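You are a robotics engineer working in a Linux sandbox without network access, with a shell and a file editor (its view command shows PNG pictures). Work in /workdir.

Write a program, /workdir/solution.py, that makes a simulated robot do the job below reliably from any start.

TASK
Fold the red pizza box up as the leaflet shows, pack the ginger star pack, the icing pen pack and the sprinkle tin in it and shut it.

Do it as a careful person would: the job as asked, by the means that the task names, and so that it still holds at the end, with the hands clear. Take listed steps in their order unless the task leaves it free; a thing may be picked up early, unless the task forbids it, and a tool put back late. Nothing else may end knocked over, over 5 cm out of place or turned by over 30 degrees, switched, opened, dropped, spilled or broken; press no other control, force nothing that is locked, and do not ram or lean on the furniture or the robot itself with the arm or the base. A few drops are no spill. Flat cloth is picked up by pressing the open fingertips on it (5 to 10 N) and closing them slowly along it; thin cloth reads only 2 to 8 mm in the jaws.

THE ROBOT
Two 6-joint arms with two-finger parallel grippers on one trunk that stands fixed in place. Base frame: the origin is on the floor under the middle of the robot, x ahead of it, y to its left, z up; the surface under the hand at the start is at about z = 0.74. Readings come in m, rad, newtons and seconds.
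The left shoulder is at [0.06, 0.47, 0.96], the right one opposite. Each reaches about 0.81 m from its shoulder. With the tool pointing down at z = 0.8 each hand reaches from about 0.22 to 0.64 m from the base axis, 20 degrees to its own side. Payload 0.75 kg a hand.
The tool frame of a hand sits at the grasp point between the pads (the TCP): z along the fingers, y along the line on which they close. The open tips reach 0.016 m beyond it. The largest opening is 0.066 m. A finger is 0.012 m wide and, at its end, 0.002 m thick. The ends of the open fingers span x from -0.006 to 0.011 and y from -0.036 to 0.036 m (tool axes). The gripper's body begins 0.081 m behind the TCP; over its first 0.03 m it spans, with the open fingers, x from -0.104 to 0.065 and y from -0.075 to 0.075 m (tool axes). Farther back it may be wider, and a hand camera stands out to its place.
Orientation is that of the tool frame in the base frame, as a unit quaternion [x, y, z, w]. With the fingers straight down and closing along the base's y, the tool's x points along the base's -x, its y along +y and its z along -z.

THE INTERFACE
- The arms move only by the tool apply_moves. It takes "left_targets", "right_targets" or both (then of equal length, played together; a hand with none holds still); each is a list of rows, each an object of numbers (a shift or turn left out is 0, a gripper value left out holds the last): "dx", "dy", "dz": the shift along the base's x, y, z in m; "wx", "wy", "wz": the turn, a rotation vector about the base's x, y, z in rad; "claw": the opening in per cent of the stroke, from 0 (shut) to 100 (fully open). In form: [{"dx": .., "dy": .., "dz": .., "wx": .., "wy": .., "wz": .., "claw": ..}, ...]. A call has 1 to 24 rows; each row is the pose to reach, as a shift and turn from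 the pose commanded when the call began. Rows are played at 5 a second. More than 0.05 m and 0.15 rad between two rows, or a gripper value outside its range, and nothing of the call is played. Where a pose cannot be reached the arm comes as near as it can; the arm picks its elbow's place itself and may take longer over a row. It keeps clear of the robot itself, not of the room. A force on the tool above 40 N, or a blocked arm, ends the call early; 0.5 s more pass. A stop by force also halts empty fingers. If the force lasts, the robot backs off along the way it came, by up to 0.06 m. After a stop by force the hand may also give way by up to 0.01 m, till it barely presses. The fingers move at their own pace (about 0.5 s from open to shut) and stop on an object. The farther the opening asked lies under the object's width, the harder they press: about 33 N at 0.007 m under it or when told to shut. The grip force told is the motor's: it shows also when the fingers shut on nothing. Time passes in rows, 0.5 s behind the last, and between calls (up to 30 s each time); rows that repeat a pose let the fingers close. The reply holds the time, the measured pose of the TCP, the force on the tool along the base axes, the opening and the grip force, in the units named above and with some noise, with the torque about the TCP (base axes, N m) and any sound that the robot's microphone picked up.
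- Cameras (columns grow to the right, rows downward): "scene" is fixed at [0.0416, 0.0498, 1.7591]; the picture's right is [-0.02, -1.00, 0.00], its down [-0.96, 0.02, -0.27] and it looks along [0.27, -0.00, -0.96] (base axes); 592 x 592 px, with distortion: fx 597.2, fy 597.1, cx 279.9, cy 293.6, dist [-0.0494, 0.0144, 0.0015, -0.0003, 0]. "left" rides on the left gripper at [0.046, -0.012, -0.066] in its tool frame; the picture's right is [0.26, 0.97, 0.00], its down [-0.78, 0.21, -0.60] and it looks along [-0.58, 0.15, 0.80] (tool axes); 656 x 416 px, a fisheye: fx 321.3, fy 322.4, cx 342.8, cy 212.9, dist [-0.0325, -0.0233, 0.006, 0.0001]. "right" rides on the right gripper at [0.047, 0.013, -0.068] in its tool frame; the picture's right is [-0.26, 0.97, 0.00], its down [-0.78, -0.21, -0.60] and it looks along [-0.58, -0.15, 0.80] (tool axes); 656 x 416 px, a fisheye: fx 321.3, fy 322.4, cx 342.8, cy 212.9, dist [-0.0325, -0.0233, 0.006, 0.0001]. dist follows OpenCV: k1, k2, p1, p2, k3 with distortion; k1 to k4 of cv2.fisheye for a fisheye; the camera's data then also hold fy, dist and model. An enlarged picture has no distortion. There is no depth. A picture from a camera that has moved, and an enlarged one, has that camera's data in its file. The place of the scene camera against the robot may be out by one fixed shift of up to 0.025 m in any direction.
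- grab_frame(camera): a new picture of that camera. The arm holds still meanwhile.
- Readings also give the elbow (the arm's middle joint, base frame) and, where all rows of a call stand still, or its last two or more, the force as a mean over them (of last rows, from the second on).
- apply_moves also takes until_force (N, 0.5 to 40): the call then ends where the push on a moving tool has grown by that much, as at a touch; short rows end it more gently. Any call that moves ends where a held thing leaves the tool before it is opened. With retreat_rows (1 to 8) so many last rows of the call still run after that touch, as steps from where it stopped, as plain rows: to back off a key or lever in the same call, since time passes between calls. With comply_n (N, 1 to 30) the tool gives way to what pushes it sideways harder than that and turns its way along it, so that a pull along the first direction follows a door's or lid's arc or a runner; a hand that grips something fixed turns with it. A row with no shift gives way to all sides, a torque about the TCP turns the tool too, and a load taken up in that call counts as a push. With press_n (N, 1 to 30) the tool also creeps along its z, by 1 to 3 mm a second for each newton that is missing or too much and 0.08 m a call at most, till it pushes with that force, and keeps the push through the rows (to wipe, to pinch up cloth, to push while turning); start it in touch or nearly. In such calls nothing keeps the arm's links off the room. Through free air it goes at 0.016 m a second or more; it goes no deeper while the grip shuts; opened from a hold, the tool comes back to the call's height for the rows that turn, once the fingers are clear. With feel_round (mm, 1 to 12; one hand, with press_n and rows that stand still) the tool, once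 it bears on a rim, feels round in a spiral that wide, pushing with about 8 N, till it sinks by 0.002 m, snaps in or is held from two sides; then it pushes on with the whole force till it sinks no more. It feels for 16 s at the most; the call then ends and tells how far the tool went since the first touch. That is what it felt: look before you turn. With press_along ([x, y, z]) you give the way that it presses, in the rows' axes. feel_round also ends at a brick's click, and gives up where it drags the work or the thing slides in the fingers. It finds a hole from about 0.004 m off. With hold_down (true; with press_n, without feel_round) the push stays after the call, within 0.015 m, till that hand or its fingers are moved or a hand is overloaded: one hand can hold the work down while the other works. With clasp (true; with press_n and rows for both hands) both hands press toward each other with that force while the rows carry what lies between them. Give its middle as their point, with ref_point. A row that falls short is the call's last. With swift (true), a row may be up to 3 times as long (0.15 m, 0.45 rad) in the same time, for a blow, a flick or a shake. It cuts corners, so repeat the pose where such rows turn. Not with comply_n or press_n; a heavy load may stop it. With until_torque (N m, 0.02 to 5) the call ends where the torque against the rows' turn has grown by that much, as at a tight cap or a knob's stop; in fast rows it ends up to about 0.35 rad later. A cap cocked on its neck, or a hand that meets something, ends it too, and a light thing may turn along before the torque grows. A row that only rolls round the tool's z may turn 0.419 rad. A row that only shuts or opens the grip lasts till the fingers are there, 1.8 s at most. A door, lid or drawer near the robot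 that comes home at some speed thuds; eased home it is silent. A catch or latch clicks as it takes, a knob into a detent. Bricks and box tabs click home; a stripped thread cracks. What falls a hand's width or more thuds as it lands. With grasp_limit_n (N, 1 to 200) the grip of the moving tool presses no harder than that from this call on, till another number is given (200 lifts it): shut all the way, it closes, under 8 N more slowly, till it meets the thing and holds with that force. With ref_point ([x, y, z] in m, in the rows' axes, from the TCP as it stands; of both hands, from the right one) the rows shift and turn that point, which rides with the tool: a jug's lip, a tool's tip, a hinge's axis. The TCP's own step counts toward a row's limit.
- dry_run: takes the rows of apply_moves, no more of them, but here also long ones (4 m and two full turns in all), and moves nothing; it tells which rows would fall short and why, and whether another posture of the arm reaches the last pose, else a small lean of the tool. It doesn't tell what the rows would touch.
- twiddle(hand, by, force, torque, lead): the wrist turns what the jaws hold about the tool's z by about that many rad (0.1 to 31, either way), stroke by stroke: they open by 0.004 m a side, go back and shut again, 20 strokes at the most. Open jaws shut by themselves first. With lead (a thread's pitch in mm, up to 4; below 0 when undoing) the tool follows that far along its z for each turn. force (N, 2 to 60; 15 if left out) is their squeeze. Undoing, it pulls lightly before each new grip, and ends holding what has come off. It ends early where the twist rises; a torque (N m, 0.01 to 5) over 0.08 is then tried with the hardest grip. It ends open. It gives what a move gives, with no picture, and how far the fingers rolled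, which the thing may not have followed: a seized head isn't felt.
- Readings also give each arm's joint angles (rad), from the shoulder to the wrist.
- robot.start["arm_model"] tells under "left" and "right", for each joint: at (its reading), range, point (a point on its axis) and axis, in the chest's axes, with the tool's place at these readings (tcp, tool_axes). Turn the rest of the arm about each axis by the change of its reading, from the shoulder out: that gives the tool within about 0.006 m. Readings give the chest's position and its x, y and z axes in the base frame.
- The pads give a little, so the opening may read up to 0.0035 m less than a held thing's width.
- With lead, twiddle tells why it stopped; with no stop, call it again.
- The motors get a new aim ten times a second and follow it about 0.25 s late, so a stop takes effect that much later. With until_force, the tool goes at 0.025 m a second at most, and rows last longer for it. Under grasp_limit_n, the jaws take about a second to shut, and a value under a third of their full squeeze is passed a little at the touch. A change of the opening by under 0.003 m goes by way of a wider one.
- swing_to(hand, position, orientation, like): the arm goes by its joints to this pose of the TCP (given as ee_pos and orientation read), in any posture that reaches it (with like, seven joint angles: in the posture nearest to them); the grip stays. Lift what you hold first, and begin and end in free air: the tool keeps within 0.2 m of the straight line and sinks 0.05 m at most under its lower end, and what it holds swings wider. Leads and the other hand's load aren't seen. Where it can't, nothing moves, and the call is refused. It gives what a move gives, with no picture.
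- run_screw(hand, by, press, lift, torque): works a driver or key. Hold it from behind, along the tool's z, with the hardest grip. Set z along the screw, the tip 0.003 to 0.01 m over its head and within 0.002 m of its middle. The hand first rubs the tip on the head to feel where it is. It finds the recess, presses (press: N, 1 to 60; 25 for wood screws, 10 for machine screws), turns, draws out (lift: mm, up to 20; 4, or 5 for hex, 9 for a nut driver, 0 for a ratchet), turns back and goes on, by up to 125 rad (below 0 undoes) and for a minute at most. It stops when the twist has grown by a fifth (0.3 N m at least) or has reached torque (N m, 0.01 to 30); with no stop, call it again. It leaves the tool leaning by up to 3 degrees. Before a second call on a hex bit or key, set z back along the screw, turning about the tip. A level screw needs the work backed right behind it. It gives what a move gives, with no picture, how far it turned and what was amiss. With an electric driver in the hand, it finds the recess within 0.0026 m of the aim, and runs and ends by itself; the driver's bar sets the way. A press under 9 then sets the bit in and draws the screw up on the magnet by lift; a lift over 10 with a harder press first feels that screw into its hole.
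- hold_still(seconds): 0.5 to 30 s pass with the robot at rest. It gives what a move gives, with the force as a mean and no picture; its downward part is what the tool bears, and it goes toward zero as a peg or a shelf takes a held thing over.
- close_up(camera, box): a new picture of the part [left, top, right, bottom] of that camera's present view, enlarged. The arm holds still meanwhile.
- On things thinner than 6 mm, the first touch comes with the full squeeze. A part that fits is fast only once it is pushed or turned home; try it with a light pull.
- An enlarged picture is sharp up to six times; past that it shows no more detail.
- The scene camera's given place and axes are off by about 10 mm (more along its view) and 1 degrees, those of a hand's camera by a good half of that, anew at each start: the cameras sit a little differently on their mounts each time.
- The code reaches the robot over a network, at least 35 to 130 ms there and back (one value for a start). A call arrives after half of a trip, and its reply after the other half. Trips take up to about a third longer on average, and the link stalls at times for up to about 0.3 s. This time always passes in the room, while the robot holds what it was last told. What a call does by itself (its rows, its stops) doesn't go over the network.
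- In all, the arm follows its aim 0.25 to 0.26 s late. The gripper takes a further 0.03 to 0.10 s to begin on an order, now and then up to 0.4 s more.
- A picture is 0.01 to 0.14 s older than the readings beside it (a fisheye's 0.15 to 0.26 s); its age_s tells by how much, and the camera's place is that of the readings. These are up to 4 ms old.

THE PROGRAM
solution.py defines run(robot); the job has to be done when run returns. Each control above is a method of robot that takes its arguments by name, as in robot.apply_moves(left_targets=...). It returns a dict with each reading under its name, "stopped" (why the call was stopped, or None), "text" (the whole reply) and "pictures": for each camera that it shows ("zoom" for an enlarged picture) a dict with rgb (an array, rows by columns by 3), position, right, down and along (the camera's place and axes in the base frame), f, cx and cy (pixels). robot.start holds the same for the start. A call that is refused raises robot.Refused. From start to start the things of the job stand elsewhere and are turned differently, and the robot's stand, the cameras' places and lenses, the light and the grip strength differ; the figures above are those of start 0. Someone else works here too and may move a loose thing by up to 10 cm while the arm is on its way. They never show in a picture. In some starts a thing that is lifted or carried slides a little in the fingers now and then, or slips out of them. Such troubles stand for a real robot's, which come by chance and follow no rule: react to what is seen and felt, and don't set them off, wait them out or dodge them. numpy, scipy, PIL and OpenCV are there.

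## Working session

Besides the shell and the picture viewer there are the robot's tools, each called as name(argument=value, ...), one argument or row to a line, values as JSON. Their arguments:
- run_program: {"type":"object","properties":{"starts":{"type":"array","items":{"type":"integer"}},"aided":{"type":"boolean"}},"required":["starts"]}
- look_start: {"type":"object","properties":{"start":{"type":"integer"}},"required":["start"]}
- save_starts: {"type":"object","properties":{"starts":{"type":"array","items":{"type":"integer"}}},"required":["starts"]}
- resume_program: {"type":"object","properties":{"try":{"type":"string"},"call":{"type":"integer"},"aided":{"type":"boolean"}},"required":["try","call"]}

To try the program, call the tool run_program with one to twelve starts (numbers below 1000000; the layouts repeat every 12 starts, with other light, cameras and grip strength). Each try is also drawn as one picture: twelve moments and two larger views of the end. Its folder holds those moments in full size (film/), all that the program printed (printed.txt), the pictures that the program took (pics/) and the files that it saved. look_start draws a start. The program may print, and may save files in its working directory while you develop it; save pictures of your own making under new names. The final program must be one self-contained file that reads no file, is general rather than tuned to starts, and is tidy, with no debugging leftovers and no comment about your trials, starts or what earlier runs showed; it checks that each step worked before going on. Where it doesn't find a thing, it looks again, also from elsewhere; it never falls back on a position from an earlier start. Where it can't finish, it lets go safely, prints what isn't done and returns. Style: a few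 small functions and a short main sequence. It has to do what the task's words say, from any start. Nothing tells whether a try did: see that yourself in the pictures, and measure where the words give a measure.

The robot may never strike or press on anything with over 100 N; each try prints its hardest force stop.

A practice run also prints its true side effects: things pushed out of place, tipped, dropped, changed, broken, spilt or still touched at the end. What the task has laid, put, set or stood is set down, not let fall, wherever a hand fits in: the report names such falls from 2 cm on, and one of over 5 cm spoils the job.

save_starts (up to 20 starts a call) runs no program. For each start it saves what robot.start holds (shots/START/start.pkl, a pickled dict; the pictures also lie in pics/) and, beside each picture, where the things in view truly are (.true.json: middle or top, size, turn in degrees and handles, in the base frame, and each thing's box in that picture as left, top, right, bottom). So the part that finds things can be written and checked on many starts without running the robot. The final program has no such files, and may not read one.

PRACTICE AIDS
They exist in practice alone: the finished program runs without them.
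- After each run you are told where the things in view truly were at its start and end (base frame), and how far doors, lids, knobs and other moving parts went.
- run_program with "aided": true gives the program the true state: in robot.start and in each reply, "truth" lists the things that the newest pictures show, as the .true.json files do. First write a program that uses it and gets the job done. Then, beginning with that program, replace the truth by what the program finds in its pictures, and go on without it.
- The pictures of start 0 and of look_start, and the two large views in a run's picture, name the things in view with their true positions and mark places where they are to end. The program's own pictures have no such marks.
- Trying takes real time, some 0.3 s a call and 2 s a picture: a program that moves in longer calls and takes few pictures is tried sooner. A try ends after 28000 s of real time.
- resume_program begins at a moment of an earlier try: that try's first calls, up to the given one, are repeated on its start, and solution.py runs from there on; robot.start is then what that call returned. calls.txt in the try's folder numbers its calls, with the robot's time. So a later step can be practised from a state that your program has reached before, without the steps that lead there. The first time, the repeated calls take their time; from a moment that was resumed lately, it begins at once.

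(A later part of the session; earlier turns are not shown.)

```bash
cd /workdir; cat parts/a_head.py parts/b_arm.py parts/c_box.py
```

```text
"""Fold the red pizza box, pack the three things into it and shut it."""
import re
from dataclasses import dataclass, field, replace
from itertools import cycle, product

import cv2
import numpy as np
from scipy.spatial.transform import Rotation

TABLE, CARD, JAWS = 0.74, 0.003, 0.066
EX, EY, EZ = np.eye(3)


class Failed(Exception):
    """A step could not be done."""


def vec(*values):
    return np.array(values, float)


def mm(*values):
    return vec(*values) / 1000


def unit(v):
    return v / np.linalg.norm(v, axis=-1, keepdims=True)


def rotation(v):
    return cv2.Rodrigues(np.asarray(v, float))[0]


def turn(axis, degrees):
    return rotation(axis * np.radians(degrees))


def rotvec(matrix):
    return Rotation.from_matrix(matrix).as_rotvec()


def axes(z, y):
    """The orientation with this z axis whose y axis is as near to y as can be."""
    z = unit(z)
    y = unit(y - z * (y @ z))
    return np.stack([np.cross(y, z), y, z], 1)


# ---------------------------------------------------------------- the arms

UPPER_ARM, FOREARM, HAND = vec(0.05955, 0, 0.3), 0.3, 0.2
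JOINT_LOW, JOINT_HIGH = vec(-2.0, -1.2, 0.5, -2.4, 0.2, -3.0), vec(2.0, 1.17, 2.8, 2.4, 2.1, 3.0)
JOINT_SLACK = vec(5.3, 11, 8.5, 3, 3, 4.7) / 1000
JOINT_STIFFNESS = vec(100, 240, 240, 30, 70, 15)
TIP, GAZE = mm(3.7, 0, 17), vec(-0.4, 0, 0.92)
BODY = np.array([[(-25, -78, -111), (25, 78, -81)], [(-110, -27, -130), (25, 27, -81)], [(25, -35, -111), (68, 35, -60)],
                 [(-35, -35, -240), (35, 35, -111)], [(-25, -27, -81), (25, 27, -50)], [(-13, -15, -50), (16, 15, -18)]]) / 1000
CORNERS = np.mgrid[:2, :2, :2].reshape(3, -1).T
LATTICE = np.mgrid[:4, :4, :4].reshape(3, -1).T / 3


def forward(q):
    """TCP, tool axes and joint axes (points, directions), from the shoulder."""
    base = rotation(EZ * q[0])
    elbow = base @ rotation(EY * q[1]) @ UPPER_ARM
    fore = base @ rotation(EY * (q[1] + q[2]))
    wrist = elbow + FOREARM * fore[:, 2]
    rolled = fore @ rotation(EZ * q[3])
    tool = rolled @ rotation(EY * q[4]) @ rotation(EZ * q[5])
    points = np.array([EZ * 0, EZ * 0, elbow, wrist, wrist, wrist])
    directions = np.array([EZ, base[:, 1], base[:, 1], fore[:, 2], rolled[:, 1], tool[:, 2]])
    return wrist + HAND * tool[:, 2], tool, points, directions


def inverse(tcp, tool):
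    """Joint angles for a TCP pose given from the shoulder, or None."""
    wrist, upper = tcp - HAND * tool[:, 2], np.linalg.norm(UPPER_ARM)
    cosine = (wrist @ wrist - upper ** 2 - FOREARM ** 2) / (2 * upper * FOREARM)
    if abs(cosine) >= 1:
        return None
    bend, crook = np.arccos(cosine), np.arctan2(UPPER_ARM[0], UPPER_ARM[2])
    swing = np.arctan2(wrist[1], wrist[0])
    lift = np.arctan2(np.hypot(*wrist[:2]), wrist[2]) - np.arctan2(FOREARM * np.sin(bend), upper + FOREARM * cosine)
    rest = (rotation(EZ * swing) @ rotation(EY * (lift + bend))).T @ tool
    return vec(swing, lift - crook, bend + crook, np.arctan2(rest[1, 2], rest[0, 2]),
               np.arccos(np.clip(rest[2, 2], -1, 1)), np.arctan2(rest[2, 1], -rest[2, 0]))


@dataclass
class Aim:
    """A pose of the hand: `point` is the fingertip on the tool's +y or -y side (finger = 1, -1)
    or the middle between the tips (0), and `push` is the force to exert there."""
    point: np.ndarray
    tool: np.ndarray
    gap: float = JAWS
    finger: int = 0
    push: np.ndarray = field(default_factory=lambda: np.zeros(3))
    squeeze: float = 0.0
    rows: int = 1

    def tip(self, finger=0):
        return self.point + self.tool[:, 1] * (finger - self.finger) * self.gap / 2

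    def blocks(self):
        """The hand without its fingertips, as blocks along the tool's axes from the middle between the tips."""
        blocks = BODY - TIP
        blocks[-2:, :, 1] += vec(-0.5, 0.5) * self.gap
        return blocks

    def hull(self, spread=CORNERS):
        low, high = self.blocks()[:, :, None].transpose(1, 0, 2, 3)
        return self.tip() + (low + (high - low) * spread).reshape(-1, 3) @ self.tool.T

    def distance(self, points):
        low, high = self.blocks()[:, :, None].transpose(1, 0, 2, 3)
        local = (points - self.tip()) @ self.tool
        return np.maximum(low - local, local - high).max(-1).min(initial=1)

    def shifted(self, by, **changes):
        return replace(self, point=self.point + by, **changes)


def between(start, end):
    """The aims, one a row, that lead from one aim to another. The jaws go in steps of over 3 mm."""
    point, twist = start.tip(end.finger), rotvec(end.tool @ start.tool.T)
    need = max(np.linalg.norm(end.point - point) / 0.025, np.linalg.norm(twist) / 0.09)
    rows = max(end.rows, int(np.ceil(need + np.linalg.norm(end.push - start.push) / 12)))
    steps = max(int(abs(end.gap - end.squeeze - start.gap + start.squeeze) / 0.0033), 1)
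    times = np.arange(1, rows + 1) / rows
    return [Aim(point + (end.point - point) * t, rotation(twist * t) @ start.tool,
                start.gap + (end.gap - start.gap) * jaws, end.finger, start.push + (end.push - start.push) * t,
                start.squeeze + (end.squeeze - start.squeeze) * jaws)
            for t, jaws in zip(times, np.round(times * steps) / steps)]


class Arm:
    """One arm with its camera. `error` holds the joints' offsets and the shifts and turns of
    the shoulder and of the camera's mount."""

    def __init__(self, robot, name):
        self.robot, self.name, self.side = robot, name, 1 if name == "left" else -1
        self.shoulder = vec(0.06, 0.47 * self.side, 0.96)
        self.error, self.mask, self.obstacles = np.zeros(18), None, np.zeros((0, 3))
        self.other, self.watching, self.clicks = None, False, 0
        self.reading, picture = robot.start, robot.start["pictures"][name]
        tcp, tool = self.read_pose()
        self.mount = tool.T @ (picture["position"] - tcp), tool.T @ picture_axes(picture)
        self.restart()

    def read_pose(self):
        return vec(*self.reading[self.name + "_ee_pos"]), \
            Rotation.from_quat(self.reading[self.name + "_orientation"]).as_matrix()

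    def read_joints(self):
        tcp, tool = self.read_pose()
        q = inverse(tcp - self.shoulder, tool)
        if q is None:
            q = vec(*self.reading[self.name + "_joint angles"])[[0, 1, 3, 4, 5, 6]]
            q[[0, 3, 5]] *= -self.side
        return q

    def gap(self):
        return self.reading[self.name + "_grip_width"]

    def grip(self):
        return self.reading[self.name + "_gripper_force"]

    def true_pose(self, q, error=None):
        error = self.error if error is None else error
        tcp, tool = forward(q + error[:6])[:2]
        lean = rotation(error[9:12])
        return self.shoulder + error[6:9] + lean @ tcp, lean @ tool

    def camera(self, q, error=None):
        error = self.error if error is None else error
        tcp, tool = self.true_pose(q, error)
        return tcp + tool @ (self.mount[0] + error[12:15]), tool @ rotation(error[15:]) @ self.mount[1]

    def now(self):
        tcp, tool = self.true_pose(self.read_joints())
        return Aim(tcp + tool @ TIP, tool, min(self.gap(), JAWS))

    def joints(self, aim):
        """The joint readings at which the hand truly is at this aim, or None."""
        back = rotation(-self.error[9:12])
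        q = inverse(back @ (aim.tip() - aim.tool @ TIP - self.shoulder - self.error[6:9]), back @ aim.tool)
        return None if q is None else q - self.error[:6]

    def comfort(self, *aims, avoid=np.zeros((0, 3)), floor=-9):
        """How well the aims keep off the joints' ends, the table, the robot's plate, the obstacles and
        the points to avoid (1 is ample). The reckoning ends once it is below `floor`."""
        worst, last = 1.2, None
        for aim in aims:
            q = self.joints(aim)
            if q is None or last is not None and np.abs(q - last).max() > 2:
                return -9
            worst, last = min(worst, np.min([q - JOINT_LOW, JOINT_HIGH - q]) / 0.3), q
        for aim in aims:
            if worst < floor:
                break
            hull = aim.hull()
            room = [np.min(hull[:, 2]) - TABLE, np.maximum(hull[:, 0] - 0.19, hull[:, 2] - 0.84).min(),
                    aim.distance(self.obstacles), aim.distance(avoid)]
            worst = min(worst, min(room) / 0.015)
        return worst

    def restart(self):
        """Take the measured pose as the aim, as the robot does after a stop."""
        self.aim, self.q, self.lead = self.now(), self.read_joints(), np.zeros(6)
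        self.command = self.command_for(self.aim)

    def command_for(self, aim):
        """The pose to command: ahead of the joints by their friction and their give under weight and push."""
        tcp, _, points, directions = forward(self.q)
        torque = np.cross(directions, aim.point - self.shoulder - points) @ aim.push
        for place, weight, joints in ((points[2], 7.5, 2), (points[3], 5.8, 3), (tcp, 1.4, 6)):
            torque[:joints] += weight * np.cross(directions, place - points)[:joints, 2]
        tcp, tool = forward(self.q + self.lead + torque / JOINT_STIFFNESS)[:2]
        return tcp + self.shoulder, tool

    def advance(self, aim):
        q = self.joints(aim)
        if q is None:
            raise Failed(f"the {self.name} arm cannot reach {aim.point.round(3)}")
        self.lead = np.clip(self.lead + 6 * (q - self.q), -JOINT_SLACK, JOINT_SLACK)
        self.aim, self.q = aim, q
        self.command = self.command_for(aim)

    def move(self, *aims, press=0, **options):
        """Pass through the aims, pressing down with this force. False if the robot stopped on the way
        for another reason than that something slid from the jaws."""
        if press:
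            options.update(press_n=press, press_along=[0, 0, -1])
        path = [step for start, end in zip((self.aim,) + aims, aims) for step in between(start, end)]
        while path:
            rows, (start, start_tool) = [], self.command
            for aim in path[:24]:
                self.advance(aim)
                (tcp, tool), claw = self.command, np.clip(100 * (aim.gap - aim.squeeze) / JAWS, 0, 100)
                values = [*(tcp - start), *rotvec(tool @ start_tool.T), claw]
                rows.append(dict(zip(("dx", "dy", "dz", "wx", "wy", "wz", "claw"), map(float, values))))
            try:
                self.reading = self.robot.apply_moves(**{self.name + "_targets": rows}, **options)
            except self.robot.Refused:
                self.reading = self.robot.hold_still(seconds=0.5)
                self.restart()
                return False
            self.clicks += str(self.reading.get("heard")).count("click")
            slip = re.search(r"row (\d+).*left the tool", self.reading["stopped"] or "")
            if slip: NOTE(("slip", slip[1], len(rows)))
            if self.reading["stopped"] or any("out of reach" in key for key in self.reading):
                self.restart()
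                if not slip:
                    return False
            path = path[int(slip[1]) if slip else 24:]
            if slip and path:
                path = between(self.aim, path[0]) + path[1:]
        return True

    def settle(self, aim, tolerance=0.001):
        """Go to an aim in free air and trim away what the soft joints leave over. False if something is in the way."""
        trimmed = np.zeros(6)
        for _ in range(5):
            if not self.move(aim):
                return False
            miss, off = np.clip(self.q - self.read_joints(), -0.04, 0.04), np.linalg.norm(self.now().point - aim.tip())
            self.trim(aim, miss)
            trimmed += miss
            if off < tolerance and np.abs(miss).max() < 6 * tolerance:
                break
            self.lead = np.where(np.abs(miss) > 0.001, np.sign(miss) * JOINT_SLACK, self.lead)
        if off > tolerance + 0.003:
            self.trim(aim, -np.clip(trimmed, -0.06, 0.06))
        return off <= tolerance + 0.003

    def trim(self, aim, miss):
        self.q = self.q - miss
        self.command = self.command_for(aim)

    def insist(self, aim, most):
        """Push harder, up to this force, till the hand has got to the aim."""
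        way, force = unit(aim.push), np.linalg.norm(aim.push)
        while self.move(replace(aim, push=way * force, rows=3)):
            lag = (aim.tip() - self.now().point) @ way
            NOTE("insist %.0f" % force)
            if lag < 0.0015 or force >= most:
                return True
            force = min(force + np.clip(1200 * lag, 2, 6), most)
        return False

    def travel(self, aim, height, tolerance=0.001):
        """Go to the aim by the joints, with the whole hand at least at this height on the way."""
        def raised(a):
            lowest = min(a.hull()[:, 2].min(), a.tip(1)[2], a.tip(-1)[2])
            return a.shifted(EZ * max(height - lowest, 0), push=EZ * 0, squeeze=a.squeeze, rows=1)

        self.watching = False
        if self.other.watching and self.other.aim.distance(aim.hull(LATTICE)) < 0.1:
            self.other.park()
        start, end = raised(self.aim), raised(aim)
        first, last = self.joints(start), self.joints(end)
        if first is None or last is None:
            raise Failed(f"the {self.name} arm finds no way to {aim.point.round(3)}")
        count, way = int(np.abs(last - first).max() / 0.15) + 1, [start]
        for t in np.arange(1, count) / count:
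            tcp, tool = self.true_pose(first + (last - first) * t)
            way.append(raised(replace(end, point=tcp + tool @ TIP, tool=tool, finger=0)))
        return self.move(*way, end) and self.settle(aim, tolerance)

    def park(self, height=TABLE + 0.15):
        aim = Aim(vec(0.3, 0.4 * self.side, 0.98), axes(-EZ, EY))
        if np.linalg.norm(self.aim.tip() - aim.point) > 0.02:
            self.travel(aim, height, 0.05)

    def stances(self, target, leans):
        """Orientations of the tool that lean away from the shoulder by these angles, the least first."""
        out = unit((target - self.shoulder) * vec(1, 1, 0))
        for lean in leans:
            for heading in (0, -45, 45) if lean else (0,):
                pointing = turn(turn(EZ, heading) @ np.cross(out, EZ), lean) @ -EZ
                yield from (axes(pointing, turn(EZ, roll) @ out) for roll in range(0, 360, 45))

    def gaze(self, eye, target, jaws):
        """The aim that has the camera at the eye and the target just beyond the fingertips."""
        tool = axes(target - eye, jaws) @ axes(GAZE, EY).T
        return Aim(eye + tool @ (TIP - self.mount[0]), tool)

    def look(self):
        """A new view. The joints creep at rest, so their angles are taken from the picture's own data."""
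        picture = self.robot.grab_frame(camera=self.name)["pictures"][self.name]
        tool = picture_axes(picture) @ self.mount[1].T
        q = inverse(picture["position"] - tool @ self.mount[0] - self.shoulder, tool)
        return View(picture, self, self.read_joints() if q is None else q)


def choose(options, avoid=np.zeros((0, 3)), least=-0.5):
    """The first of the options (arm, aims, ...) that is quite comfortable, or else the best."""
    best, most = None, least
    for option in options:
        comfort = option[0].comfort(*option[1], avoid=avoid, floor=most)
        if comfort > most + 0.05:
            best, most = option, comfort
        if most >= 0.8:
            break
    NOTE(("c", round(most, 1)))
    if best is None:
        raise Failed("the hands cannot get there")
    return best

# ---------------------------------------------------------------- the box
# Blank coordinates in mm: x across the box, y toward its front wall, the origin in the middle of its floor.

class Panel:
    """A convex piece of card that turns about a crease of its parent."""

    def __init__(self, parent, corners, pivot=(0, 0), axis=(0, 0)):
        self.parent, self.pivot, self.axis = parent, mm(*pivot, 0), vec(*axis, 0)
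        self.corners = np.array([mm(x, y, 0) for x, y in corners])
        sides = np.roll(self.corners, -1, 0) - self.corners
        outward = unit(np.cross(sides, EZ))
        outward *= np.sign(outward[0] @ (self.corners[0] - self.corners.mean(0)))
        self.planes = np.vstack([EZ, -EZ, outward])
        self.offsets = np.r_[CARD / 2, CARD / 2, (outward * self.corners).sum(1)]
        rim = [(corner + side * (i + 0.5) / count, out) for corner, side, out in zip(self.corners, sides, outward)
               for count in [int(np.linalg.norm(side) / 0.004)] for i in range(count)]
        self.rim, self.rim_normals = np.array(rim).transpose(1, 0, 2)
        self.outline = (self.corners[:, None] + sides[:, None] * np.arange(4)[:, None] / 4).reshape(-1, 3)

    def covers(self, points):
        return (points @ self.planes.T < self.offsets).all(1)

    def mark_cuts(self, panels):
        """Tell the cut rims, which are brown, from the creases, which are red like the faces."""
        self.cut = ~np.any([panel.covers(self.rim + self.rim_normals * 0.0004) for panel in panels], 0)
        self.red = (self.rim_normals @ self.planes.T > 0.999).T @ (self.cut - 0.5) <= 0


def cut_blank():
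    def across(*half):
        return list(half) + [(-x, y) for x, y in half[::-1]]

    panels = {
        "floor": Panel(None, across((81.5, 86.6), (81.5, -86.5))),
        "front": Panel("floor", across((83, 139.5), (83, 94), (81.5, 86.6)), (0, 86.6), (1, 0)),
        "top": Panel("front", across((78.6, 146.6), (79, 139.5)), (0, 139.5), (1, 0)),
        "inner": Panel("top", across((75.2, 196.3), (78.6, 146.6)), (0, 146.6), (1, 0)),
        "back": Panel("floor", across((81.5, -86.5), (81.5, -139.5)), (0, -86.5), (-1, 0)),
        "lid": Panel("back", across((77.3, -139.5), (77.3, -302.7)), (0, -139.5), (-1, 0)),
        "flap": Panel("lid", across((72, -302.7), (60, -347)), (0, -302.7), (-1, 0))}
    for s in (1, -1):
        def own(*corners):
            return [(s * x, y) for x, y in corners]

        side = ("side", s)
        panels[side] = Panel("floor", own((81.5, 83.2), (134.7, 83.2), (134.7, -83.2), (81.5, -83.2)),
                             (81.5 * s, 0), (0, -s))
        for e in (1, -1):
            ear = own((84.3, 83.2 * e), (84.3, 142.3 * e), (122.5, 142.3 * e), (132.8, 122 * e), (132.8, 83.2 * e))
            panels["ear", s, e] = Panel(side, ear, (0, 83.2 * e), (e, 0))
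        wing = own((77.3, -146.5), (85, -148.5), (94.5, -155), (101.5, -162.5), (112, -178.5), (121.3, -195),
                   (121.3, -277.5), (77.3, -296))
        panels["wing", s] = Panel("lid", wing, (77.3 * s, 0), (0, -s))
        panels["tab", s] = Panel("inner", own((27, 196.3), (30, 199.6), (60.7, 199.6), (63.3, 196.3)))
    for panel in panels.values():
        panel.mark_cuts(panels.values())
    return panels


PANELS = cut_blank()


@dataclass
class Box:
    """Where the floor lies (x, y, yaw) and how far each crease is folded (degrees)."""
    pose: np.ndarray
    angles: dict = field(default_factory=dict)

    def frames(self):
        """For each panel, the turn and shift from blank coordinates to the base frame."""
        out = {"floor": (rotation(EZ * self.pose[2]), vec(*self.pose[:2], TABLE + CARD / 2))}
        for name, panel in list(PANELS.items())[1:]:
            spin, shift = out[panel.parent]
            fold = turn(panel.axis, self.angles.get(name, 0))
            out[name] = spin @ fold, shift + spin @ (panel.pivot - fold @ panel.pivot)
        return out

    def bent(self, angles):
        return Box(self.pose, {**self.angles, **angles})

    def rims(self):
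        """Points on the rims of the panels that stand up from the table."""
        points = np.vstack([PANELS[name].rim[::3] @ spin.T + shift for name, (spin, shift) in self.frames().items()])
        return points[points[:, 2] > TABLE + 0.01]

    def way(self, x, y, z=0):
        return rotation(EZ * self.pose[2]) @ vec(x, y, z)

    def at(self, x, y, z=0):
        """The point x, y mm from the floor's middle and z mm over the table."""
        return vec(*self.pose[:2], TABLE) + self.way(x, y, z) / 1000

    def plan(self, points):
        """The blank coordinates (x, y) of points of the base frame."""
        return 1000 * (points[..., :2] - self.pose[:2]) @ rotation(EZ * self.pose[2])[:2, :2]

    def ground(self, point):
        """The height of the table or the box's floor under the point."""
        return TABLE + CARD * (np.abs(self.plan(point)).max() < 85)


def cast(frames, eye, points):
    """For the rays from the eye through the points: the first panel met (-1 for none) and whether on a red face."""
    nearest, which, face = np.full(len(points), np.inf), np.full(len(points), -1), np.zeros(len(points), bool)
    for index, (name, panel) in enumerate(PANELS.items()):
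        spin, shift = frames[name]
        planes = panel.planes @ spin.T
        rate = (points - eye) @ planes.T + 1e-12
        reach = (panel.offsets - planes @ (eye - shift)) / rate
        entries = np.where(rate < 0, reach, -np.inf)
        entry = entries.max(1)
        hit = (entry < np.where(rate > 0, reach, np.inf).min(1)) & (entry > 0) & (entry < nearest)
        nearest[hit], which[hit], face[hit] = entry[hit], index, panel.red[entries.argmax(1)[hit]]
    return which, face
```

```bash
cd /workdir; cat parts/d_see.py parts/e_calibrate.py
```

```text
# ---------------------------------------------------------------- seeing

def picture_axes(picture):
    left, _, right = np.linalg.svd(np.array([picture["right"], picture["down"], picture["along"]], float).T)
    return left @ right


def sample(image, pixels):
    flat = pixels.reshape(-1, 1, 2).astype(np.float32)
    parts = [cv2.remap(image, flat[i:i + 30000], None, cv2.INTER_LINEAR) for i in range(0, len(flat), 30000)]
    return np.concatenate(parts).reshape(pixels.shape[:-1] + image.shape[2:])


class View:
    """A picture of a hand's fisheye camera and the joint readings at which it was taken."""

    def __init__(self, picture, arm, q):
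        self.arm, self.q, self.rgb = arm, q, np.asarray(picture["rgb"])
        self.focal, self.centre = vec(picture["f"], picture["fy"]), vec(picture["cx"], picture["cy"])
        self.lens = np.r_[np.asarray(picture["dist"], float)[3::-1], 1]
        smooth = cv2.GaussianBlur(self.rgb.astype(np.float32), (0, 0), 0.7)
        self.redness = smooth @ vec(1, -2, 1).astype(np.float32) / (smooth.sum(-1) + 20)

    def camera(self):
        return self.arm.camera(self.q)

    def project(self, points, camera=None):
        eye, spin = camera or self.camera()
        local = (points - eye) @ spin
        off = np.hypot(local[..., 0], local[..., 1]) + 1e-9
        angle = np.minimum(np.arctan2(off, local[..., 2]), 1.5)
        return self.centre + self.focal * local[..., :2] * (angle * np.polyval(self.lens, angle ** 2) / off)[..., None]

    def sees(self, pixels):
        return sample(self.arm.mask, pixels) > 0.99

    def normals(self, points, along, outward, camera=None):
        """Pixels of edge points, their outward normals in the picture, and pixels per metre outward."""
        pixels = self.project(points, camera)
        tangent = self.project(points + along * 1e-4, camera) - pixels + 1e-12
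        normals = unit(tangent @ np.array([[0, 1], [-1, 0]]))
        scale = ((self.project(points + outward * 1e-4, camera) - pixels) * normals).sum(1) / 1e-4
        return pixels, normals * np.where(scale < 0, -1, 1)[:, None], np.abs(scale) + 1e-6


def find_steps(image, pixels, normals, reach):
    """Where the image drops most steeply along each normal, and by how much."""
    offsets = np.arange(-reach - 1.5, reach + 1.6, 0.5)
    profile = sample(image, pixels[:, None] + normals[:, None] * offsets[:, None])
    drop = profile[:, :-4] - profile[:, 4:]
    best, each = drop[:, 1:-1].argmax(1) + 1, np.arange(len(pixels))
    before, peak, after = (drop[each, best + k] for k in (-1, 0, 1))
    shift = np.clip((after - before) / (2 * np.maximum(2 * peak - before - after, 1e-6)), -1, 1)
    return pixels + normals * (offsets[best + 2] + shift / 2)[:, None], peak


class Edges:
    """The rims of the box that a view should show as red against not red, and where it does show them."""

    def __init__(self, view, box, reach):
        self.view, self.pieces = view, []
        frames, eye = box.frames(), view.camera()[0]
        local, owner, points, along, outward = [], [], [], [], []
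        for index, (name, panel) in enumerate(PANELS.items()):
            spin, shift = frames[name]
            local.append(panel.rim + EZ * np.sign(spin[:, 2] @ (eye - spin @ panel.rim[0] - shift)) * CARD / 2)
            owner.append(np.full(len(panel.rim), index))
            points.append(local[-1] @ spin.T + shift)
            outward.append(panel.rim_normals @ spin.T)
            along.append(np.cross(outward[-1], spin[:, 2]))
        local, owner, points, along, outward = map(np.concatenate, (local, owner, points, along, outward))
        pixels, normals, scale = view.normals(points, along, outward)
        step = outward * (2 / scale)[:, None]
        which, face = cast(frames, eye, points - step)
        shown = (which == owner) & face & ~cast(frames, eye, points + step)[1] & view.sees(pixels)
        found, drop = find_steps(view.redness, pixels, normals, reach)
        good = shown & (drop > 0.05) & view.sees(found)
        self.expected = np.bincount(owner[shown], minlength=len(PANELS))
        self.local, self.owner, self.found, self.normals = local[good], owner[good], found[good], normals[good]

    def misses(self, frames, camera):
        """How many pixels each rim point lies from the edge found for it."""
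        spins, shifts = (np.array(part)[self.owner] for part in zip(*frames.values()))
        points = np.einsum("nij,nj->ni", spins, self.local) + shifts
        return ((self.view.project(points, camera) - self.found) * self.normals).sum(1)


def fit(misses, x, expected, spread, noise):
    """Least squares that gives little weight to misses far beyond the noise, with a prior on x."""
    for _ in range(5):
        now = misses(x)
        slopes = np.array([misses(x + step) - now for step in np.diag(spread * 1e-3)]) * 1e3
        weighted = slopes / (noise ** 2 + now ** 2)
        x = x - spread * np.linalg.solve(weighted @ slopes.T + np.eye(len(x)), weighted @ now + (x - expected) / spread)
    return x



class Match:
    """How well a state of the box explains the red and the thin cut edges in a view."""

    def __init__(self, view):
        self.view, self.camera = view, view.camera()
        self.red = cv2.pyrDown(np.clip(view.redness / 0.06 - 2, -1, 1) * view.arm.mask)
        dips = cv2.morphologyEx(view.redness, cv2.MORPH_BLACKHAT, np.ones((7, 7)))
        self.lines = cv2.GaussianBlur(np.clip(dips / 0.12 - 0.3, 0, 1), (0, 0), 1) - 0.15 * (view.redness > 0.2)

    def shape(self, frames, names=PANELS):
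        canvas = np.zeros(self.red.shape, np.uint8)
        outlines = [PANELS[name].outline @ frames[name][0].T + frames[name][1] for name in names]
        pixels = np.round(self.view.project(np.vstack(outlines), self.camera) * 8).astype(np.int32)
        for polygon in np.split(pixels, np.cumsum([len(outline) for outline in outlines[:-1]])):
            cv2.fillPoly(canvas, [polygon], 1, shift=4)
        return canvas

    def area(self, frames, heed=1):
        return 4 * np.sum(self.red * self.shape(frames) * heed)

    def cuts(self, frames, names):
        eye, points, owner = self.camera[0], [], []
        for name in names:
            panel, (spin, shift) = PANELS[name], frames[name]
            rim = panel.rim @ spin.T + shift
            facing = (unit(eye - rim) * (panel.rim_normals @ spin.T)).sum(1) > 0.3
            points.append(rim[panel.cut & facing])
            owner += [list(PANELS).index(name)] * len(points[-1])
        points = np.vstack(points + [eye + EZ])
        pixels = self.view.project(points, self.camera)
        shown = (cast(frames, eye, points)[0] == owner + [-2]) & self.view.sees(pixels)
        return 25 * sample(self.lines, pixels)[shown].sum()


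def climb(score, x, steps, halvings):
    """Go uphill along the axes of x in ever shorter steps."""
    best = score(x)
    while halvings >= 0:
        before = best
        for step in np.diag(steps):
            for sign in (1, -1):
                while (value := score(x + sign * step)) > best:
                    x, best = x + sign * step, value
        if best == before:
            steps, halvings = steps / 2, halvings - 1
    return x


def find_place(matches, box, states, moving, reach):
    """Slide the box onto the red, paying no heed to where its moving panels could be."""
    middle, heeds = mm(0, -60, 0), []
    for match in matches:
        swept = sum((match.shape(box.bent(state).frames(), moving) > 0 for state in states if moving), 0 * match.red)
        heeds.append(cv2.dilate(swept, np.ones((9, 9))) == 0)

    def placed(x):
        return Box(x - vec(*(rotation(EZ * x[2]) @ middle)[:2], 0), box.angles)

    def overlap(x):
        frames = placed(x).frames()
        return sum(match.area(frames, heed) for match, heed in zip(matches, heeds))

    return placed(climb(overlap, vec(*box.at(*middle * 1000)[:2], box.pose[2]), reach * vec(1, 1, 4), np.log2(reach / 0.001)))


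def search_box(views, box, loose):
    """Roughly: where the box has slid to and how far the loose creases are folded now."""
    matches, moving, step = [Match(view) for view in views], list(loose), (0, 3, 9, 18)[len(loose)]
    for name, panel in PANELS.items():
        moving += [name] * (panel.parent in moving and name not in moving)
    ranges = [np.arange(-48 if name[0] == "ear" else 0, 100, step) for name in loose]
    states = [dict(zip(loose, angles)) for angles in product(*ranges)]

    def likeness(angles):
        frames = box.bent(dict(zip(loose, angles))).frames()
        return sum(match.area(frames) + match.cuts(frames, moving) for match in matches)

    for reach in (0.016, 0.008):
        box = find_place(matches, box, states[::3], moving, reach)
    for _ in range(2 if len(loose) == 2 else 1):
        best = max((vec(*state.values()) for state in states), key=likeness)
        box = box.bent(dict(zip(loose, climb(likeness, best, np.full(len(loose), step / 2), 1))))
        if len(loose) == 2:
            box = find_place(matches, box, [], [], 0.008)
    return box


def fit_box(views, box):
    """Fit the place and all folded creases to the edges. Also returns the share of the edges that agree."""
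    names, cameras = list(box.angles), [view.camera() for view in views]
    x = first = np.r_[box.pose, list(box.angles.values())]

    def misses(x):
        frames = Box(x[:3], dict(zip(names, x[3:]))).frames()
        return np.concatenate([e.misses(frames, camera) for e, camera in zip(edges, cameras)])

    for reach in (8, 4, 2.5):
        edges = [Edges(view, box, reach) for view in views]
        x = fit(misses, x, first, np.r_[0.004, 0.004, 0.02, np.full(len(names), 2.0)], max(reach / 4, 0.8))
        box = Box(x[:3], dict(zip(names, x[3:])))
    return box, np.sum(np.abs(misses(x)) < 1.5) / (sum(e.expected.sum() for e in edges) + 1)

# ---------------------------------------------------------------- finding the blank and calibrating the arms

ERROR_SPREAD = np.r_[[0.02] * 3, [0.04] * 3, [0.006] * 3, [0.012] * 3, [0.006] * 3, [0.008] * 3]
CELL = 0.004
GROUND = np.stack(np.broadcast_arrays(np.arange(0.05, 0.9, CELL)[:, None], np.arange(-0.9, 0.7, CELL), TABLE), -1)


def finger_outline(s):
    """Points, tangents and outward directions of the outline of an open finger's end, in tool axes."""
    lines = [((8.5, 34.5, 16), (13.8, 44.8, -9), (1, 1, 0)), ((8.5, 33, 16), (-1.1, 32.9, 15.7), (0, -1, 1)),
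             ((-1.1, 32.9, 15.7), (-13.3, 36, -19.3), (-1, 0, 0))]
    rows = [(a + (b - a) * t, unit(b - a), out) for a, b, out in np.array(lines) * vec(1, s, 1) / 1000
            for t in np.linspace(0.15, 0.9, 10)]
    return np.array(rows).transpose(1, 0, 2)


def mounted(arm, error):
    return arm.mount[0] + error[12:15], rotation(error[15:]) @ arm.mount[1]


def find_fingers(arm, views):
    """Mask the fingers, which stay dark in all views, and return the misfit of their outline as a function."""
    view, value = views[0], np.max([v.rgb.max(-1) for v in views], 0).astype(np.float32)
    dark = -np.log(cv2.GaussianBlur(value, (0, 0), 0.7) + 40)
    free = (value > 0.5 * np.percentile(value, 70)).astype(np.uint8)
    arm.mask = cv2.erode(free, np.ones((9, 9)), borderValue=0).astype(np.float32)
    shifts, found, normals = np.mgrid[-60:61:2, -60:61:2].reshape(2, -1).T[:, None], [], []
    for s in (1, -1):
        pixels, out, _ = view.normals(*finger_outline(s), mounted(arm, np.zeros(18)))
        steps = sample(dark, pixels - 3 * out + shifts) - sample(dark, pixels + 3 * out + shifts)
        found.append(find_steps(dark, pixels + shifts[np.clip(steps, -0.3, 0.3).mean(1).argmax()], out, 8)[0])
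        normals.append(out)
    points = np.vstack([finger_outline(s)[0] for s in (1, -1)])
    return lambda error: ((view.project(points, mounted(arm, error)) - np.vstack(found)) * np.vstack(normals)).sum(1)


def locate_blank(views):
    """Match the flat blank's shape to the red on the table."""
    evidence = np.zeros(GROUND.shape[:2], np.float32)
    for view in views:
        pixels = view.project(GROUND)
        evidence += view.sees(pixels) * np.where(sample(view.redness, pixels) > 0.15, 1, -1)
    evidence, best = np.pad(np.sign(evidence), 100), (0, None)
    for yaw in np.radians(np.arange(-180, 180, 3)):
        shape = np.zeros((201, 201), np.uint8)
        for panel in PANELS.values():
            corners = (panel.corners @ rotation(EZ * yaw).T)[:, 1::-1] / CELL + 100
            cv2.fillPoly(shape, [np.round(corners).astype(np.int32)], 1)
        pattern = 2.0 * shape - cv2.dilate(shape, np.ones((13, 13)))
        score = cv2.matchTemplate(evidence, pattern.astype(np.float32), cv2.TM_CCORR) / np.abs(pattern).sum()
        if score.max() > best[0]:
            best = score.max(), Box(vec(*GROUND[np.unravel_index(score.argmax(), score.shape)][:2], yaw))
    return best[1] if best[0] > 0.5 else None


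def fit_arm(arm, views, box, reaches, box_spread):
    """Find the arm's errors and the flat blank's place that explain all views. Returns the median miss in pixels."""
    fingers, first = find_fingers(arm, views), box.pose.copy()

    def misses(x):
        frames = Box(x[18:]).frames()
        return np.concatenate([e.misses(frames, arm.camera(e.view.q, x[:18])) for e in edges] + [fingers(x[:18])] * 3)

    for reach in reaches:
        edges, noise = [Edges(view, box, reach) for view in views], max(reach / 4, 1)
        x = fit(misses, np.r_[arm.error, box.pose], np.r_[np.zeros(18), first],
                np.r_[ERROR_SPREAD, box_spread * vec(1, 1, 3)], noise)
        arm.error, box.pose = x[:18], x[18:]
    return np.median(np.abs(misses(x)))


def glance(arm, target, heading, lean, distance):
    """The aim from which the camera sees the target. The heading of its gaze (degrees) and the tool's lean
    (outward, sideways) count from the line between shoulder and target."""
    out = unit((target - arm.shoulder) * vec(1, 1, 0))
    tool = axes(lean[0] * out + lean[1] * np.cross(EZ, out) - EZ, turn(EZ, 90 + heading) @ out)
    return Aim(target + tool @ (TIP - arm.mount[0] - distance * GAZE), tool)


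def outlook(arm, box, shift=(0, 0, 0), tall=False):
    """The aim from which an arm watches the whole box; from higher up if its lid may be standing."""
    middle, eye = vec(*box.pose[:2], TABLE + 0.05 * tall), mm(0, 230, 330) if arm.side > 0 else mm(-60, -250, 280)
    eye = eye + tall * (mm(-60, -30, 80) if arm.side < 0 else mm(0, 0, 20))
    return arm.gaze(middle + eye + mm(*shift), middle + mm(45 + 5 * arm.side, -50 + 10 * arm.side, 0), -arm.side * EX)


def survey(arm):
    """Look over the table from high up until the blank is found."""
    views = []
    for y, lean in ((0.12, 0.4), (0.28, 0.1), (0.42, -0.2)):
        arm.travel(Aim(vec(0.3, y * arm.side, 1.06), axes(vec(-0.2, -lean * arm.side, -1), EY)), 0, 0.01)
        views.append(arm.look())
        find_fingers(arm, views)
        box = len(views) > 1 and locate_blank(views)
        if box:
            return box, views
    raise Failed("the flat box was not found")


def calibrate(arm, box, views, box_spread):
    """Look at the flat blank in many postures and fit the arm's errors to it. True if they explain the views."""
    fit_arm(arm, views, box, (40, 25, 12, 6), 4 * box_spread)
    aims = [glance(arm, box.at(0, y if arm.side < 0 else 30 - 0.7 * y), -heading * arm.side, (out, aside * arm.side), distance)
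            for y, heading, (out, aside), distance in CALIBRATION_LOOKS]
    for aim in aims + [outlook(arm, box)]:
        if arm.comfort(aim) > 0.3 and arm.travel(aim, TABLE + 0.08, 0.01):
            views.append(arm.look())
    return fit_arm(arm, views, box, (25, 12, 6, 3, 3), box_spread) < 0.8


CALIBRATION_LOOKS = [(-160, 0, (0, 0), 0.32), (-160, 60, (0.2, 0.4), 0.28), (-120, 100, (0, -0.3), 0.3),
                     (-60, 60, (0.4, 0), 0.28), (60, 50, (0.3, 0), 0.3), (60, 0, (0.6, -0.4), 0.3),
                     (0, -50, (0.5, 0.4), 0.3), (-100, -90, (0.2, 0), 0.28), (-160, -40, (0, -0.4), 0.26),
                     (-100, 20, (0, 0), 0.24)]
```

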